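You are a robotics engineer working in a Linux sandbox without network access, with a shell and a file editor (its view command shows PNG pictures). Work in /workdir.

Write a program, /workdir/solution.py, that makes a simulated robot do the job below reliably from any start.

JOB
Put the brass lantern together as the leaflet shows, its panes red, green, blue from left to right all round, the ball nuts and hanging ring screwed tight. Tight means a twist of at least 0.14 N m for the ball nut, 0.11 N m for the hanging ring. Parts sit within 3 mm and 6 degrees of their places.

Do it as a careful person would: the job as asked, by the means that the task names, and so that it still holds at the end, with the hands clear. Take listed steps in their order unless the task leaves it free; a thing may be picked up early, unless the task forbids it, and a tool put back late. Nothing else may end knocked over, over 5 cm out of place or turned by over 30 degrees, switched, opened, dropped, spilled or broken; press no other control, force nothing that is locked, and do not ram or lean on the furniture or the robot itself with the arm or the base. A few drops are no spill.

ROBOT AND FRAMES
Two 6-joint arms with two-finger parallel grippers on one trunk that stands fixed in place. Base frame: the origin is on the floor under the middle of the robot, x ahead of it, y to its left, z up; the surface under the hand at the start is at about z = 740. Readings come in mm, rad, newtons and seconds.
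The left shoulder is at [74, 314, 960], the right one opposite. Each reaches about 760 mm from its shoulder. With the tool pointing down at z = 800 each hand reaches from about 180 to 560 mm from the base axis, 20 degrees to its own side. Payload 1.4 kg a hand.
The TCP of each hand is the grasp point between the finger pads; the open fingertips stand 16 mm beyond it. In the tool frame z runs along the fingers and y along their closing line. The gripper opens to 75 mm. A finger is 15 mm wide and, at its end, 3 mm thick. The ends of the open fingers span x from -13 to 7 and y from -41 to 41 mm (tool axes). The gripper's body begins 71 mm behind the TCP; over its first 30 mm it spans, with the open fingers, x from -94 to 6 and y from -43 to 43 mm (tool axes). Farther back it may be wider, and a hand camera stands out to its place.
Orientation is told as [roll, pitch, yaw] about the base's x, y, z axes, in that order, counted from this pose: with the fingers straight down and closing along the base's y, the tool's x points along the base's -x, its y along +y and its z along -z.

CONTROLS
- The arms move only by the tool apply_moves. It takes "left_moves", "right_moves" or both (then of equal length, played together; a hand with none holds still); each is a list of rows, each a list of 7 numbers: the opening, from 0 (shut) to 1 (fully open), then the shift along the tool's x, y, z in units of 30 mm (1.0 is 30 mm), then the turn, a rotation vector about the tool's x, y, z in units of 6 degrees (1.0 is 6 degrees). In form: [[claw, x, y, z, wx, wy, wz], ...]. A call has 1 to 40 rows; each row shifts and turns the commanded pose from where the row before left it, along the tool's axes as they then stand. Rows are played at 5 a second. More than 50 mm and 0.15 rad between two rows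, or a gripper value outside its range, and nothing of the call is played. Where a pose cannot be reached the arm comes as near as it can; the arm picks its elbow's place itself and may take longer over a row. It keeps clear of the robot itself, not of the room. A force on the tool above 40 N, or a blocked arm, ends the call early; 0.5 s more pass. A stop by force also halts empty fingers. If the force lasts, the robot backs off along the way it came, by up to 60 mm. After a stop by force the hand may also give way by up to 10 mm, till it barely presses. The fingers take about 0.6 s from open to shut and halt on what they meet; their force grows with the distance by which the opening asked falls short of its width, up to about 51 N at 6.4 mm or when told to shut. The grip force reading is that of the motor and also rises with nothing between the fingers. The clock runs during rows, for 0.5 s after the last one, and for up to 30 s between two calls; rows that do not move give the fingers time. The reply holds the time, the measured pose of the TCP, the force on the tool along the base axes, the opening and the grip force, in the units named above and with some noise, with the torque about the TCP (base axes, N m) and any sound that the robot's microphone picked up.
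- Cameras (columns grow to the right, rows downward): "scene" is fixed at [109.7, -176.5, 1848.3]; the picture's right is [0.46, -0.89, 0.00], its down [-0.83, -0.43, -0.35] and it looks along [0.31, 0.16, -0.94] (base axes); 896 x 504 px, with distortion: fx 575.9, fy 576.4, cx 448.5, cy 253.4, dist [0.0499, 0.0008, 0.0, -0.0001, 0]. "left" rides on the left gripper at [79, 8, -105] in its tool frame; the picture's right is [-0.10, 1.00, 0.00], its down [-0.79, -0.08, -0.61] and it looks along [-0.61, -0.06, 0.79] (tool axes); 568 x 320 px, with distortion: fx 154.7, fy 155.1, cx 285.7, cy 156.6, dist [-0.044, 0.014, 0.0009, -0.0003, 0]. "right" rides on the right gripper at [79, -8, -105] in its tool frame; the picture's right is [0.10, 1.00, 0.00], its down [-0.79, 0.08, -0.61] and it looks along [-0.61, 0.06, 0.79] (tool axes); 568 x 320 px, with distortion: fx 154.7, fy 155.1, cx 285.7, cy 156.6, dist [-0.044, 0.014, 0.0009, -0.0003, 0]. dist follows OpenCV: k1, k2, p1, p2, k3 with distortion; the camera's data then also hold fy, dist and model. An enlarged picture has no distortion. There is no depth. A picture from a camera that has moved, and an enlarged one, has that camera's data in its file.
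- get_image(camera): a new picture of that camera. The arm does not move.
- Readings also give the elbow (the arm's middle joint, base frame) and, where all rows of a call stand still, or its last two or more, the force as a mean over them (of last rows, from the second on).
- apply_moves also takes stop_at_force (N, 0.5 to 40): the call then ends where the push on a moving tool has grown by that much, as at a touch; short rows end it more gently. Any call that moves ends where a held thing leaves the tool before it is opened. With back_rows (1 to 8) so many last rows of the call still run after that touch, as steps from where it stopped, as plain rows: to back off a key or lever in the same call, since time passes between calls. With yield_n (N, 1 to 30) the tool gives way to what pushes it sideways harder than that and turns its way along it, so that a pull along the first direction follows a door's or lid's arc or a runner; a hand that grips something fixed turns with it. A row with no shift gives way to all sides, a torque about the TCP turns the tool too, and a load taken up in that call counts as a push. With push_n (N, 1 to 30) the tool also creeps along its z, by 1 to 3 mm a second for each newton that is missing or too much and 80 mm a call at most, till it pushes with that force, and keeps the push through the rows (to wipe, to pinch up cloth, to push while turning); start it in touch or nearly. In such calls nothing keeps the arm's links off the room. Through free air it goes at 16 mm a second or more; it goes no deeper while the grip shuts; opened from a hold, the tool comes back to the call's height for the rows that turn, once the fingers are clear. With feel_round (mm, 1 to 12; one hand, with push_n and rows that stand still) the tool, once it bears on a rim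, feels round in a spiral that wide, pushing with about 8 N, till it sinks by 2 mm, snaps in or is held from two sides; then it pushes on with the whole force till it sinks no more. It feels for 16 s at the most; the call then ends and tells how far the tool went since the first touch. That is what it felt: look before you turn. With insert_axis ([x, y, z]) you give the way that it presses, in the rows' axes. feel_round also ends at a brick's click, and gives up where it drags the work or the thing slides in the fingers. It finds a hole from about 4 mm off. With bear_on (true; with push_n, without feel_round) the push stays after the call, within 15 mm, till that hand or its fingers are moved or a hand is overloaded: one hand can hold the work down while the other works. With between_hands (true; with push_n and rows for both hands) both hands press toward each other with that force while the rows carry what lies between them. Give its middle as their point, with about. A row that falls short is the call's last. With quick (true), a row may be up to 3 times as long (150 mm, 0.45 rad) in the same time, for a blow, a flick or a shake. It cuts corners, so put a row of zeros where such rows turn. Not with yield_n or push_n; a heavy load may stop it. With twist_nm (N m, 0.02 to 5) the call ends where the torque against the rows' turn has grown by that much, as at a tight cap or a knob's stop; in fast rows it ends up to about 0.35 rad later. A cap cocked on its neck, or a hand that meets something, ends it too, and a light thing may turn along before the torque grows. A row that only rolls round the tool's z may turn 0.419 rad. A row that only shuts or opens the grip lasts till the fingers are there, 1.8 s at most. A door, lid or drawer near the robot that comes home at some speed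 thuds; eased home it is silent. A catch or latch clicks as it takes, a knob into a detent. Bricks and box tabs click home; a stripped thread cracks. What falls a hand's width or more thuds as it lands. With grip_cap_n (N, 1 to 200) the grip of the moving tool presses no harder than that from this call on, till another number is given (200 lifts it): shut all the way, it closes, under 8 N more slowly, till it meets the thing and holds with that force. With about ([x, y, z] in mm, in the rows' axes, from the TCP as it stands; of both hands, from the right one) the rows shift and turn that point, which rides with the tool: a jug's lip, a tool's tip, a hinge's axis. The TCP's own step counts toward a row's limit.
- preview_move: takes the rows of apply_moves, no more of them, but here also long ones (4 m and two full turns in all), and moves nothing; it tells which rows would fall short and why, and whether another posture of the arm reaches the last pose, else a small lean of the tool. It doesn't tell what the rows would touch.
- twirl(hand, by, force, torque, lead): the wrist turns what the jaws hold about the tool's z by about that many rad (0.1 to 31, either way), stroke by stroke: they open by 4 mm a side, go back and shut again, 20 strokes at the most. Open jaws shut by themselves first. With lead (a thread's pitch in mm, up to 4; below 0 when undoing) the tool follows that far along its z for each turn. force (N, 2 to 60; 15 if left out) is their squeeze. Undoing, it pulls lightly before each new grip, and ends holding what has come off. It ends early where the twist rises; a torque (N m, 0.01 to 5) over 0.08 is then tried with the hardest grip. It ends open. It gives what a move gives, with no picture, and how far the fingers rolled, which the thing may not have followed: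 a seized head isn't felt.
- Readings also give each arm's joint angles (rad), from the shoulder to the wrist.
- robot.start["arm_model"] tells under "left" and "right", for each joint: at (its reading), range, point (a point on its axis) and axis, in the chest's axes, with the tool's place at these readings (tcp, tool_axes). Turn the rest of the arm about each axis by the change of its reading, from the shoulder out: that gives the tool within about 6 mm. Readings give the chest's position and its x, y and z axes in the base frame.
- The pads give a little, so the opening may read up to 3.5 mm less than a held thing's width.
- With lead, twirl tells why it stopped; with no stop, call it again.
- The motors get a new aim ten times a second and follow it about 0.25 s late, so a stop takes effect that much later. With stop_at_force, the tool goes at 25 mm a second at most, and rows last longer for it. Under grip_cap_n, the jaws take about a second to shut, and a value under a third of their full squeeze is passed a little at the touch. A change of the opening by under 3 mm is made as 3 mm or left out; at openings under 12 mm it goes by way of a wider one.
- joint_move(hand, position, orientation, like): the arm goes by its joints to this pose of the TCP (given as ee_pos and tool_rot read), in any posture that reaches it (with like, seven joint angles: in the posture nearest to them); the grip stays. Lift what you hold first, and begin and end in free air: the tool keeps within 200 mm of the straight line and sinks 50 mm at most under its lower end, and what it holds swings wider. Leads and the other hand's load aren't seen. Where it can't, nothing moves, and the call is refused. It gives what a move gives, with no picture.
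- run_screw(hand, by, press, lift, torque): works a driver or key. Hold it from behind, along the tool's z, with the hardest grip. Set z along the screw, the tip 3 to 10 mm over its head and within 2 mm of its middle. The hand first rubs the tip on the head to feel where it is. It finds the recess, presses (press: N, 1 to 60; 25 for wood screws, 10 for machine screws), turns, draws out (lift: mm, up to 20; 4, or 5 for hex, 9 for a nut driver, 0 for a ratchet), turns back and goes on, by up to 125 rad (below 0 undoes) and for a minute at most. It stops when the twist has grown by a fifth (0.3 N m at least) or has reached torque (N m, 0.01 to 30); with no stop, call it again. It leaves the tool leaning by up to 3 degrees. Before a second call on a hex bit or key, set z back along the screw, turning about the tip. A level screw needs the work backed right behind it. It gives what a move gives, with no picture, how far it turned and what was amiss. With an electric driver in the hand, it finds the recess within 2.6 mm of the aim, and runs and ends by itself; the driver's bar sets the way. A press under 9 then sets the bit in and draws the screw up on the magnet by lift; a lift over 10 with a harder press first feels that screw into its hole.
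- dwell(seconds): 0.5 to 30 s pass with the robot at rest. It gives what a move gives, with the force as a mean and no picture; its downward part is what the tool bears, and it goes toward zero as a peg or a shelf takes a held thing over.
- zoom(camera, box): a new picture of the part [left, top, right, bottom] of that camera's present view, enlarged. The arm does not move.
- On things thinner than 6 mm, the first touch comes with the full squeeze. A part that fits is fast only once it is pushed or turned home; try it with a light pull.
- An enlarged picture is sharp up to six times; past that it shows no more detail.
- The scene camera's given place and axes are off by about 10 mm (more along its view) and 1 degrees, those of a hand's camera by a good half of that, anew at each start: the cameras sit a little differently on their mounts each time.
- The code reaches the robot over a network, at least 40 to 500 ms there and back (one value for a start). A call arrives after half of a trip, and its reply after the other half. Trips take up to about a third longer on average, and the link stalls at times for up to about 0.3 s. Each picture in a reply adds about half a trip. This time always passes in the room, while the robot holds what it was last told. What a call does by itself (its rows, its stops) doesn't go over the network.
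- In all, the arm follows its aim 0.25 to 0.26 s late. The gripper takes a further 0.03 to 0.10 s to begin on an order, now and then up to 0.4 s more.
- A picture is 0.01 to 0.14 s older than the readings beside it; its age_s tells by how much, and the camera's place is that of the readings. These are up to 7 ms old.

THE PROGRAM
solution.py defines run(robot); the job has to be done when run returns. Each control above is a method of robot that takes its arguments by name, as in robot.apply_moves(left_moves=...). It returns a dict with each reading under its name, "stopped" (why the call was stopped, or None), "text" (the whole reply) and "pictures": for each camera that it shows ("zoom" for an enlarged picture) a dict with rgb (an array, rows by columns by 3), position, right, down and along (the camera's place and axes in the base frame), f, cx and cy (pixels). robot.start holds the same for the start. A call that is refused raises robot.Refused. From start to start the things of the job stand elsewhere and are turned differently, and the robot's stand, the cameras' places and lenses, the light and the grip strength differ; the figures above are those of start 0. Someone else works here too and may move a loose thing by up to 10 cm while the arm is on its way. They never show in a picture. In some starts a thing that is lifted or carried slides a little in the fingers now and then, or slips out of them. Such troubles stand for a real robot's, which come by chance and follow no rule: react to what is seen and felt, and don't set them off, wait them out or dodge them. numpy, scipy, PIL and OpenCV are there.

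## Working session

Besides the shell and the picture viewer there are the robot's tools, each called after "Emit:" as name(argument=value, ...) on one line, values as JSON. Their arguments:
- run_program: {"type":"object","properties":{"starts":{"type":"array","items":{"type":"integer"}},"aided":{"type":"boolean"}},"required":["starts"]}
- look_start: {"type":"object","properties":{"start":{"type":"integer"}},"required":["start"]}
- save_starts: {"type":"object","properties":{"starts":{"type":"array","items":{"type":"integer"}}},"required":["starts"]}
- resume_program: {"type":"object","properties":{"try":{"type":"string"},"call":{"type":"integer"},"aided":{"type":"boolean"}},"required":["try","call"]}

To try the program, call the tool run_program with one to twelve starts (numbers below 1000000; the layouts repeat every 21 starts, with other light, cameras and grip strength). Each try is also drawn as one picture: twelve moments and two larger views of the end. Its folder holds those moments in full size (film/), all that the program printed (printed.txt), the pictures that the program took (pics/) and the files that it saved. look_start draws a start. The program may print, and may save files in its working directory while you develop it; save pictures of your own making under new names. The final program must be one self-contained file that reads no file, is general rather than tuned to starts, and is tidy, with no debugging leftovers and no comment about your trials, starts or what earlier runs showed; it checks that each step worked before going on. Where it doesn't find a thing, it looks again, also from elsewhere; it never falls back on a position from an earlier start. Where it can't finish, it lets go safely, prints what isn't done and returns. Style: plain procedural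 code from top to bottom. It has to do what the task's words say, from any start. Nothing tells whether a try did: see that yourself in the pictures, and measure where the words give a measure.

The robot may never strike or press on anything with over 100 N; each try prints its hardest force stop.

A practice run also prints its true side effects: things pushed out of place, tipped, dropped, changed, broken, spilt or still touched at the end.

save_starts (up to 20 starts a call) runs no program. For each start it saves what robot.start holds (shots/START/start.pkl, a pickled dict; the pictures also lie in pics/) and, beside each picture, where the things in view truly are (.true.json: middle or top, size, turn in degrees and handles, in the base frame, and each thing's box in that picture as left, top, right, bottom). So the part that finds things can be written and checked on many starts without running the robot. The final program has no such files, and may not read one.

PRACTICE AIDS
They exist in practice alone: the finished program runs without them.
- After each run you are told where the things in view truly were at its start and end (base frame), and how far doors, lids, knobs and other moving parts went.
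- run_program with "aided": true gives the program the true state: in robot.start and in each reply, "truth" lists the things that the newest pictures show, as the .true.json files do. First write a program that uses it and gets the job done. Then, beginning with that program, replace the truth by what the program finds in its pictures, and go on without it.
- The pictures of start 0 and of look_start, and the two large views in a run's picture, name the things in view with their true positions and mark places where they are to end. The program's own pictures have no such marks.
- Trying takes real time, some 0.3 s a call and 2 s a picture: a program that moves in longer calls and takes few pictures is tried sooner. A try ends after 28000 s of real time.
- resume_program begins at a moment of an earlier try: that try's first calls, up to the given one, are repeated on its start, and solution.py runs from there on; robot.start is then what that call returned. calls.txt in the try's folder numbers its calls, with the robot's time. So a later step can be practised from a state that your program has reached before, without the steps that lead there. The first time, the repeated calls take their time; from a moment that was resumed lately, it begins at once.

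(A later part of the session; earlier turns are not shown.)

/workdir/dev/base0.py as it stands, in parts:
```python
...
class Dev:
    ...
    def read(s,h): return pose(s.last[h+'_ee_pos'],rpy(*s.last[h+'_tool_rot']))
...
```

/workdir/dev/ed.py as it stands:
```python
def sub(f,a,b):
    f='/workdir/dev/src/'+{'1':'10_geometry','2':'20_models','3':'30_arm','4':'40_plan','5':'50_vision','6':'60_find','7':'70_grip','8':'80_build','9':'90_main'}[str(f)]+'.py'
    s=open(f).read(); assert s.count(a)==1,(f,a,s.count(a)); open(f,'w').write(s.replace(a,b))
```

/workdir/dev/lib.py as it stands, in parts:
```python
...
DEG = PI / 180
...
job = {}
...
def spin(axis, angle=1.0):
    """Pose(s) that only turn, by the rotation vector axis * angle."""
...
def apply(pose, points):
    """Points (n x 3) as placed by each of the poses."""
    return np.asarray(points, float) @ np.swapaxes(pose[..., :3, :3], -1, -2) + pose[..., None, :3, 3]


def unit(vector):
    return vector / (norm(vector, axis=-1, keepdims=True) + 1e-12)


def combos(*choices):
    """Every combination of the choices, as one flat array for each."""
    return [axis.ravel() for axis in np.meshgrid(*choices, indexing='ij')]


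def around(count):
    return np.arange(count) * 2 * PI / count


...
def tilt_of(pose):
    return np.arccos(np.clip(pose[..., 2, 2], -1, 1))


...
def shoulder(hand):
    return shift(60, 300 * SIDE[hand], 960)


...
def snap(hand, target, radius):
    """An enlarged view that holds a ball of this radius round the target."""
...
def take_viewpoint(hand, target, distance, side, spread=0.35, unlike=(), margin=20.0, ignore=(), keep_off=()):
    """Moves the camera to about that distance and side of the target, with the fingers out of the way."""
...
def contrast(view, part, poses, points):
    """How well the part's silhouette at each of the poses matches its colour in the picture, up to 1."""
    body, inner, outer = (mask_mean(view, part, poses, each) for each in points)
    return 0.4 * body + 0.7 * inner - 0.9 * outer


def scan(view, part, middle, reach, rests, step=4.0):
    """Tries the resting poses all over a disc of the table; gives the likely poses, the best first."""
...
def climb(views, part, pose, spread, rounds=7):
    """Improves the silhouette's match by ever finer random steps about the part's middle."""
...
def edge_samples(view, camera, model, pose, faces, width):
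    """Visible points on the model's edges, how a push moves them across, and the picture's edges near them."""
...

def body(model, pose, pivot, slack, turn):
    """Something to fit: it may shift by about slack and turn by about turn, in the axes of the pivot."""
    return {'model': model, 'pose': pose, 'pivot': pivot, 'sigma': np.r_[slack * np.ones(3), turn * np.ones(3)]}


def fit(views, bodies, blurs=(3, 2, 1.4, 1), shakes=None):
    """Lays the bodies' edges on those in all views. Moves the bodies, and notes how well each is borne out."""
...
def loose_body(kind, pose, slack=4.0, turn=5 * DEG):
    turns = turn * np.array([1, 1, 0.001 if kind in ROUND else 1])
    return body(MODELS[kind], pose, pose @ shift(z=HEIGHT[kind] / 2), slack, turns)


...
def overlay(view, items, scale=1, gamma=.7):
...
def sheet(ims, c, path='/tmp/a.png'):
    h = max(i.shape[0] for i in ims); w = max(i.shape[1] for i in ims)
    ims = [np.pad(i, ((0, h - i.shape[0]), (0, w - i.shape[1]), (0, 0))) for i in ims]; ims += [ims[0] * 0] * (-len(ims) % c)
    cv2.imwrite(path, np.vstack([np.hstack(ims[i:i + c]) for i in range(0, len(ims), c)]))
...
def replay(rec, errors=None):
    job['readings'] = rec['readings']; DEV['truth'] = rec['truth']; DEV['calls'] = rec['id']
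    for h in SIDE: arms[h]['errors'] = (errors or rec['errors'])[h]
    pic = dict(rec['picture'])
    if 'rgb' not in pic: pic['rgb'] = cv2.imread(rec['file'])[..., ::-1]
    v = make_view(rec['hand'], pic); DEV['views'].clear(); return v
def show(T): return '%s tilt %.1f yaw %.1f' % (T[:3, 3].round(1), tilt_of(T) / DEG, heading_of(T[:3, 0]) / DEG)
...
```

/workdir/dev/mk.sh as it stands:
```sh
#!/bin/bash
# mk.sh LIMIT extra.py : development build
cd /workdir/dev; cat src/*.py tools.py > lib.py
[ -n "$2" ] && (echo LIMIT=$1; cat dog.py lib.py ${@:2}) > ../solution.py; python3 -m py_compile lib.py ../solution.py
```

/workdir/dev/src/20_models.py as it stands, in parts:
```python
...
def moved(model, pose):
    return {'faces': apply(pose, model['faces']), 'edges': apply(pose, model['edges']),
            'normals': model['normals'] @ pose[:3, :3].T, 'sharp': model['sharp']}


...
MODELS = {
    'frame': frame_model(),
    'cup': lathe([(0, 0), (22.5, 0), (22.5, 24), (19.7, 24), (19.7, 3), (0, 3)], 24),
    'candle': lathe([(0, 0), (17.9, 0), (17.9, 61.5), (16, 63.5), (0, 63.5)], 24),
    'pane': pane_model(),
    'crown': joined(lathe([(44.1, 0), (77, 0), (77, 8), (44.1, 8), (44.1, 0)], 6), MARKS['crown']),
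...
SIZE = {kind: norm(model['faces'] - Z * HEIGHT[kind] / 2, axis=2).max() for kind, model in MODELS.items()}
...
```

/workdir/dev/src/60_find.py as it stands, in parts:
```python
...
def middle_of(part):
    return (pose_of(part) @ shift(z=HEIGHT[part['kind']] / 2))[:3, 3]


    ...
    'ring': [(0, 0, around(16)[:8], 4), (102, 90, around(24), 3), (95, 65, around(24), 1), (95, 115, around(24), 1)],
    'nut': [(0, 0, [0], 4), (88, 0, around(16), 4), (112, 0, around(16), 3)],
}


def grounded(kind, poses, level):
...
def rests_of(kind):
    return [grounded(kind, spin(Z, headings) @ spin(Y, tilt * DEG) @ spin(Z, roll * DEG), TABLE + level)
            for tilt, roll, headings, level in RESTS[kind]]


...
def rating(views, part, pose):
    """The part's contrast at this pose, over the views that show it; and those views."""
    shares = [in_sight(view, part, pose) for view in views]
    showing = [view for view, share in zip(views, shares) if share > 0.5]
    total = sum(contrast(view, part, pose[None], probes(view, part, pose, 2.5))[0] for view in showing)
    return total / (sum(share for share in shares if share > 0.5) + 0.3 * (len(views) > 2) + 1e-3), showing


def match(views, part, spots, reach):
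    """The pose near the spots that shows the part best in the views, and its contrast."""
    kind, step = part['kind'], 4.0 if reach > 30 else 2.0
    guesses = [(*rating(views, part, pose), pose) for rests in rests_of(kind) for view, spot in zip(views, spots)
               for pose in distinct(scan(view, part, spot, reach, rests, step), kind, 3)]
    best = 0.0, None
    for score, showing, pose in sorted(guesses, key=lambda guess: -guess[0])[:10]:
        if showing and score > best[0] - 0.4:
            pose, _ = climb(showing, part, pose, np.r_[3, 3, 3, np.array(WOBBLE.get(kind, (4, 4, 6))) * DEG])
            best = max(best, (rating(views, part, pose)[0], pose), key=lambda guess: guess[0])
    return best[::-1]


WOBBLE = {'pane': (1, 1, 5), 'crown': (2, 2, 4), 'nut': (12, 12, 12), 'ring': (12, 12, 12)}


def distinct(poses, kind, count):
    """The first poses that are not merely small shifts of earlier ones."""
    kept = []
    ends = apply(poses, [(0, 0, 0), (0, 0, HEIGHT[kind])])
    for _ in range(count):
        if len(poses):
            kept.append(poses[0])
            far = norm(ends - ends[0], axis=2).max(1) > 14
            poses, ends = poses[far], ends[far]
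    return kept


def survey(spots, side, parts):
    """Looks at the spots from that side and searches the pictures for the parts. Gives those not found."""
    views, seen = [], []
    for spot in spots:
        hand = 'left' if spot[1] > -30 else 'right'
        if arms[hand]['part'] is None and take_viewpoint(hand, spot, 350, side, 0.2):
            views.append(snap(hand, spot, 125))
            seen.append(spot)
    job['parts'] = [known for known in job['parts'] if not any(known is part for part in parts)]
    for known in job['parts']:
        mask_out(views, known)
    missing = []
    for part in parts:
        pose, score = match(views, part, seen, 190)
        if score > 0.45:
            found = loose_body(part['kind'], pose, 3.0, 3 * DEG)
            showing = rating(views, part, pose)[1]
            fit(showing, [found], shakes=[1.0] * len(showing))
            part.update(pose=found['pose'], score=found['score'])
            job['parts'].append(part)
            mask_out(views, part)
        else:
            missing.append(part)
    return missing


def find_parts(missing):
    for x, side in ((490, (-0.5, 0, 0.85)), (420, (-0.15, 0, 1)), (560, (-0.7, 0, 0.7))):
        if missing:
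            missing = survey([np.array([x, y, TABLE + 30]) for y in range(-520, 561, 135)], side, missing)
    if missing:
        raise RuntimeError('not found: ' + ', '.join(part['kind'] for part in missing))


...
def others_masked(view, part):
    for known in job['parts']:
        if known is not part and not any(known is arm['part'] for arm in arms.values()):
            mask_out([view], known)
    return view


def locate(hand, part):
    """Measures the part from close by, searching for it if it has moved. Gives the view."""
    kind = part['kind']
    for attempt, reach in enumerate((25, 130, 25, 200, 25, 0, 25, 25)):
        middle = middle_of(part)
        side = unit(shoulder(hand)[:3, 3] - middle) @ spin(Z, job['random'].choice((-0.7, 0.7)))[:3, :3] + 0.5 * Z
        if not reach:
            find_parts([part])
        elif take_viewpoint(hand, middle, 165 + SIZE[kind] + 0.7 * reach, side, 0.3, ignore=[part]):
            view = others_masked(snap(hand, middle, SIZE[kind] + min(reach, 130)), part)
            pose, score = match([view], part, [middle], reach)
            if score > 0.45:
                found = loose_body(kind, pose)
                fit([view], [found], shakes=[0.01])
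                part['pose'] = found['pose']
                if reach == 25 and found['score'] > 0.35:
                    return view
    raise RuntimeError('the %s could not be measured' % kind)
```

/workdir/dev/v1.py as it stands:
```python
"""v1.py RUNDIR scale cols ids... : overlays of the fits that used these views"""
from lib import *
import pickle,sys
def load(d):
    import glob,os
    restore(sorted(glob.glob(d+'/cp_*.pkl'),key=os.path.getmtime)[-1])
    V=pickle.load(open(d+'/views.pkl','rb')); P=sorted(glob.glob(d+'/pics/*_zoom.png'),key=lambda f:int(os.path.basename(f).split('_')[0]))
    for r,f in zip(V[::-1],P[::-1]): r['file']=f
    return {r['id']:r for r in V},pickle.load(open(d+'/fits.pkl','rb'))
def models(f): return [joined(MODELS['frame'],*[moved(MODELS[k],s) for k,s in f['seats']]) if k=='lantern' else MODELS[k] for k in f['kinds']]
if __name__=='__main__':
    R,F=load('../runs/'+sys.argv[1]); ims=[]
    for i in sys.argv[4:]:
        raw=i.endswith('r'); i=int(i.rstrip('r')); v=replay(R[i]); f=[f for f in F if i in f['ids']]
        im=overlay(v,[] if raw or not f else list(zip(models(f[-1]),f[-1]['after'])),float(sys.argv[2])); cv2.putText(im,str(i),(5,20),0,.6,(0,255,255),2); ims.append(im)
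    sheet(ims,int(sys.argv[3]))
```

View /tmp/a.png

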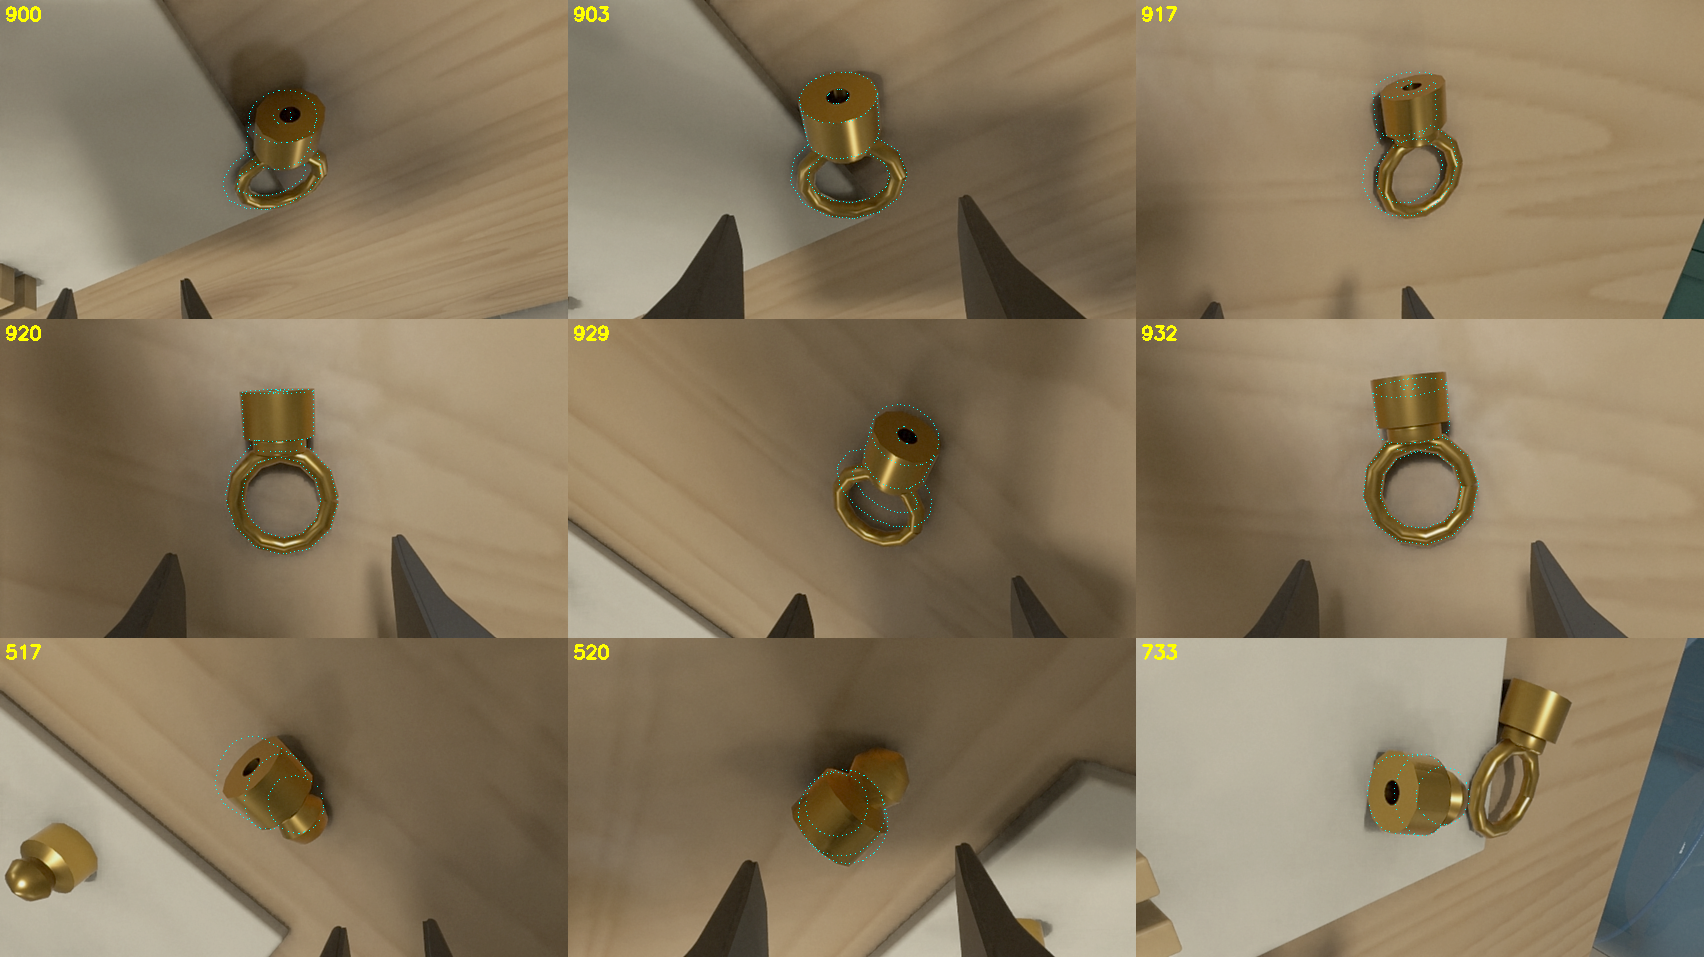

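```bash
cd /workdir/dev; cp -r src src_014; python3 - <<'E'
from ed import sub
sub(6,'''def match(views, part, spots, reach):
    """The pose near the spots that shows the part best in the views, and its contrast."""
    kind, step = part['kind'], 4.0 if reach > 30 else 2.0
    guesses = [(*rating(views, part, pose), pose) for rests in rests_of(kind) for view, spot in zip(views, spots)
               for pose in distinct(scan(view, part, spot, reach, rests, step), kind, 3)]
    best = 0.0, None
    for score, showing, pose in sorted(guesses, key=lambda guess: -guess[0])[:10]:
        if showing and score > best[0] - 0.4:
            pose, _ = climb(showing, part, pose, np.r_[3, 3, 3, np.array(WOBBLE.get(kind, (4, 4, 6))) * DEG])
            best = max(best, (rating(views, part, pose)[0], pose), key=lambda guess: guess[0])
    return best[::-1]


WOBBLE = {'pane': (1, 1, 5), 'crown': (2, 2, 4), 'nut': (12, 12, 12), 'ring': (12, 12, 12)}
''','''def match(views, part, spots, reach):
    """Looks for the part near the spots, one for each view. Gives its fitted body, or None."""
    kind, step = part['kind'], 4.0 if reach > 30 else 2.0
    guesses = [(*rating(views, part, pose), pose) for rests in rests_of(kind) for view, spot in zip(views, spots)
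               for pose in distinct(scan(view, part, spot, reach, rests, step), kind, 3)]
    climbed = [(0.45, [], None)]
    for score, showing, pose in sorted(guesses, key=lambda guess: -guess[0])[:10]:
        if showing and score > climbed[0][0] - 0.4:
            pose, _ = climb(showing, part, pose, np.r_[3, 3, 3, np.array(WOBBLE.get(kind, (4, 4, 6))) * DEG])
            climbed = sorted(climbed + [(*rating(views, part, pose), pose)], key=lambda guess: -guess[0])
    fitted = []
    for score, showing, pose in climbed[:4]:
        if showing and score > max(climbed[0][0] - 0.15, 0.45):
            found = resting_body(kind, pose, 4.0, 5 * DEG)
            fit(showing, [found], (5, 3, 2, 1.4, 1, 1), [1.0] * len(showing))
            fitted.append((found['score'] + 0.5 * score, found))
    return max(fitted, key=lambda each: each[0], default=(0, None))[1]


def resting_body(kind, pose, slack, turn):
    """A loose part to fit. The foot of a standing pane is hidden in its holder."""
    found = loose_body(kind, pose, slack, turn)
    if kind == 'pane' and tilt_of(pose) < 0.3:
        upper = MODELS[kind]['edges'][..., 2].max(1) > 5
        found['model'] = {key: value if key == 'faces' else value[upper] for key, value in MODELS[kind].items()}
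    return found
''')
sub(6,'''    'nut': [(0, 0, [0], 4), (88, 0, around(16), 4), (112, 0, around(16), 3)],
}
''','''    'nut': [(0, 0, [0], 4), (88, 0, around(16), 4), (112, 0, around(16), 3)],
}
WOBBLE = {'pane': (1, 1, 5), 'crown': (2, 2, 4), 'nut': (10, 10, 10), 'ring': (10, 10, 10)}
''')
sub(6,'''        pose, score = match(views, part, seen, 190)
        if score > 0.45:
            found = loose_body(part['kind'], pose, 3.0, 3 * DEG)
            showing = rating(views, part, pose)[1]
            fit(showing, [found], shakes=[1.0] * len(showing))
            part.update(pose=found['pose'], score=found['score'])
''','''        found = match(views, part, seen, 190)
        if found:
            part['pose'] = found['pose']
''')
s=open('src/60_find.py').read()
s=s[:s.index('def locate(hand, part):')]+'''def look_at(hand, part, reach, turns):
    """Views of what lies within reach of the part's place, from sides turned that far from the shoulder's."""
    middle, size, views = middle_of(part), SIZE[part['kind']], []
    toward = unit((shoulder(hand)[:3, 3] - middle) * (1, 1, 0))
    for turn in turns:
        side = spin(Z, turn)[:3, :3] @ toward + 1.1 * Z
        if take_viewpoint(hand, middle, 165 + size + 0.7 * reach, side, 0.2, ignore=[part]):
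            views.append(others_masked(snap(hand, middle, size + min(reach, 130)), part))
    return views


def locate(hand, part):
    """Measures the part from two sides, searching for it if it has moved. Gives the views."""
    for reach in (25, 130, 25, 200, 25, 0, 25, 25):
        if not reach:
            find_parts([part])
            continue
        views = look_at(hand, part, reach, np.array([-0.9, 0.9]) + job['random'].uniform(-0.2, 0.2))
        found = match(views, part, [middle_of(part)] * 2, reach)
        if found:
            part['pose'] = found['pose']
            if reach == 25 and found['score'] > 0.45:
                return views
    raise RuntimeError('the %s could not be measured' % part['kind'])


'''
open('src/60_find.py','w').write(s)
sub(5,'''def body(model, pose, pivot, slack, turn):''','''def shift_to_edges(view, model, pose, reach):
    """The shift across the line of sight, up to reach, that lays most of the model's edges on the picture's."""
    camera = view['camera']
    width = int(1.5 * reach * view['lens'][0, 0] / norm((pose - camera)[:3, 3])) + 3
    faces = apply(inv(camera), np.concatenate([apply(pose, model['faces']), view['blinds']]))
    _, pushes, _, weights = edge_samples(view, camera, model, pose, faces, width)
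    if len(pushes) < 10:
        return np.zeros(3)
    x, y = combos(*[np.linspace(-reach, reach, 41)] * 2)
    shifts = np.c_[x, y] @ camera[:3, :2].T
    columns = np.clip((pushes @ shifts.T).round().astype(int) + width, 0, 2 * width)
    votes = np.take_along_axis(cv2.GaussianBlur(weights, (9, 1), 1.5), columns, 1).sum(0)
    return shifts[(votes * (1 - 0.1 * (np.hypot(x, y) / reach) ** 2)).argmax()]


def body(model, pose, pivot, slack, turn):''')
E
bash mk.sh
cat > t25.py <<'E'
from v1 import *
import time
ims=[]
for run,cases in (('014_start0',[(517,520,'nut'),(733,736,'nut'),(739,742,'nut'),(900,903,'ring'),(917,920,'ring'),(929,932,'ring')]),('014_start2',[(318,321,'blue'),(353,356,'red')])):
    R,F=load('../runs/'+run)
    for a,b,k in cases:
        f=[f for f in F if f['ids']==[a]][0]
        part={'kind':f['kinds'][0],'colour':k if f['kinds'][0]=='pane' else 'brass','pose':f['after'][0]}
        views=[replay(R[a]),replay(R[b])]; t=time.time()
        found=match(views,part,[middle_of(part)]*2,25)
        print(a,show(f['after'][0]),'->',found and (show(found['pose']),np.round(found['scores'],2)),'%.1fs'%(time.time()-t))
        if found: ims+=[overlay(v,[(MODELS[part['kind']],found['pose'])])[:,100:468] for v in views]
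sheet(ims,4)
E
rm -f /tmp/a.png; python3 t25.py
```

```text
517 [365.5 483.  747.2] tilt 55.4 yaw 110.7 -> ('[358.4 478.5 755.3] tilt 110.0 yaw -96.7', array([0.65, 0.6 ])) 0.3s
733 [540.1 472.4 751.5] tilt 18.5 yaw 11.4 -> ('[534.7 463.2 759.8] tilt 87.8 yaw 50.4', array([0.64, 0.65])) 0.2s
739 [533.8 464.4 761.3] tilt 97.8 yaw -110.2 -> ('[535.1 463.  760.2] tilt 87.6 yaw 41.2', array([0.63, 0.64])) 0.2s
900 [522.3 536.2 752.7] tilt 90.9 yaw 64.8 -> ('[523.  535.  751.6] tilt 90.8 yaw 64.7', array([0.61, 0.6 ])) 0.4s
917 [274.9 471.  758.5] tilt 112.9 yaw 113.3 -> ('[272.4 472.  751.6] tilt 103.9 yaw 112.2', array([0.59, 0.54])) 0.4s
929 [265.6 484.3 751.5] tilt 103.8 yaw 100.9 -> ('[263.2 483.4 753.3] tilt 105.5 yaw 106.5', array([0.54, 0.57])) 0.4s
318 [541.4 252.1 742.2] tilt 3.6 yaw 87.0 -> None 0.1s
353 [453.2 262.3 739.9] tilt 3.1 yaw 89.5 -> None 0.1s
```

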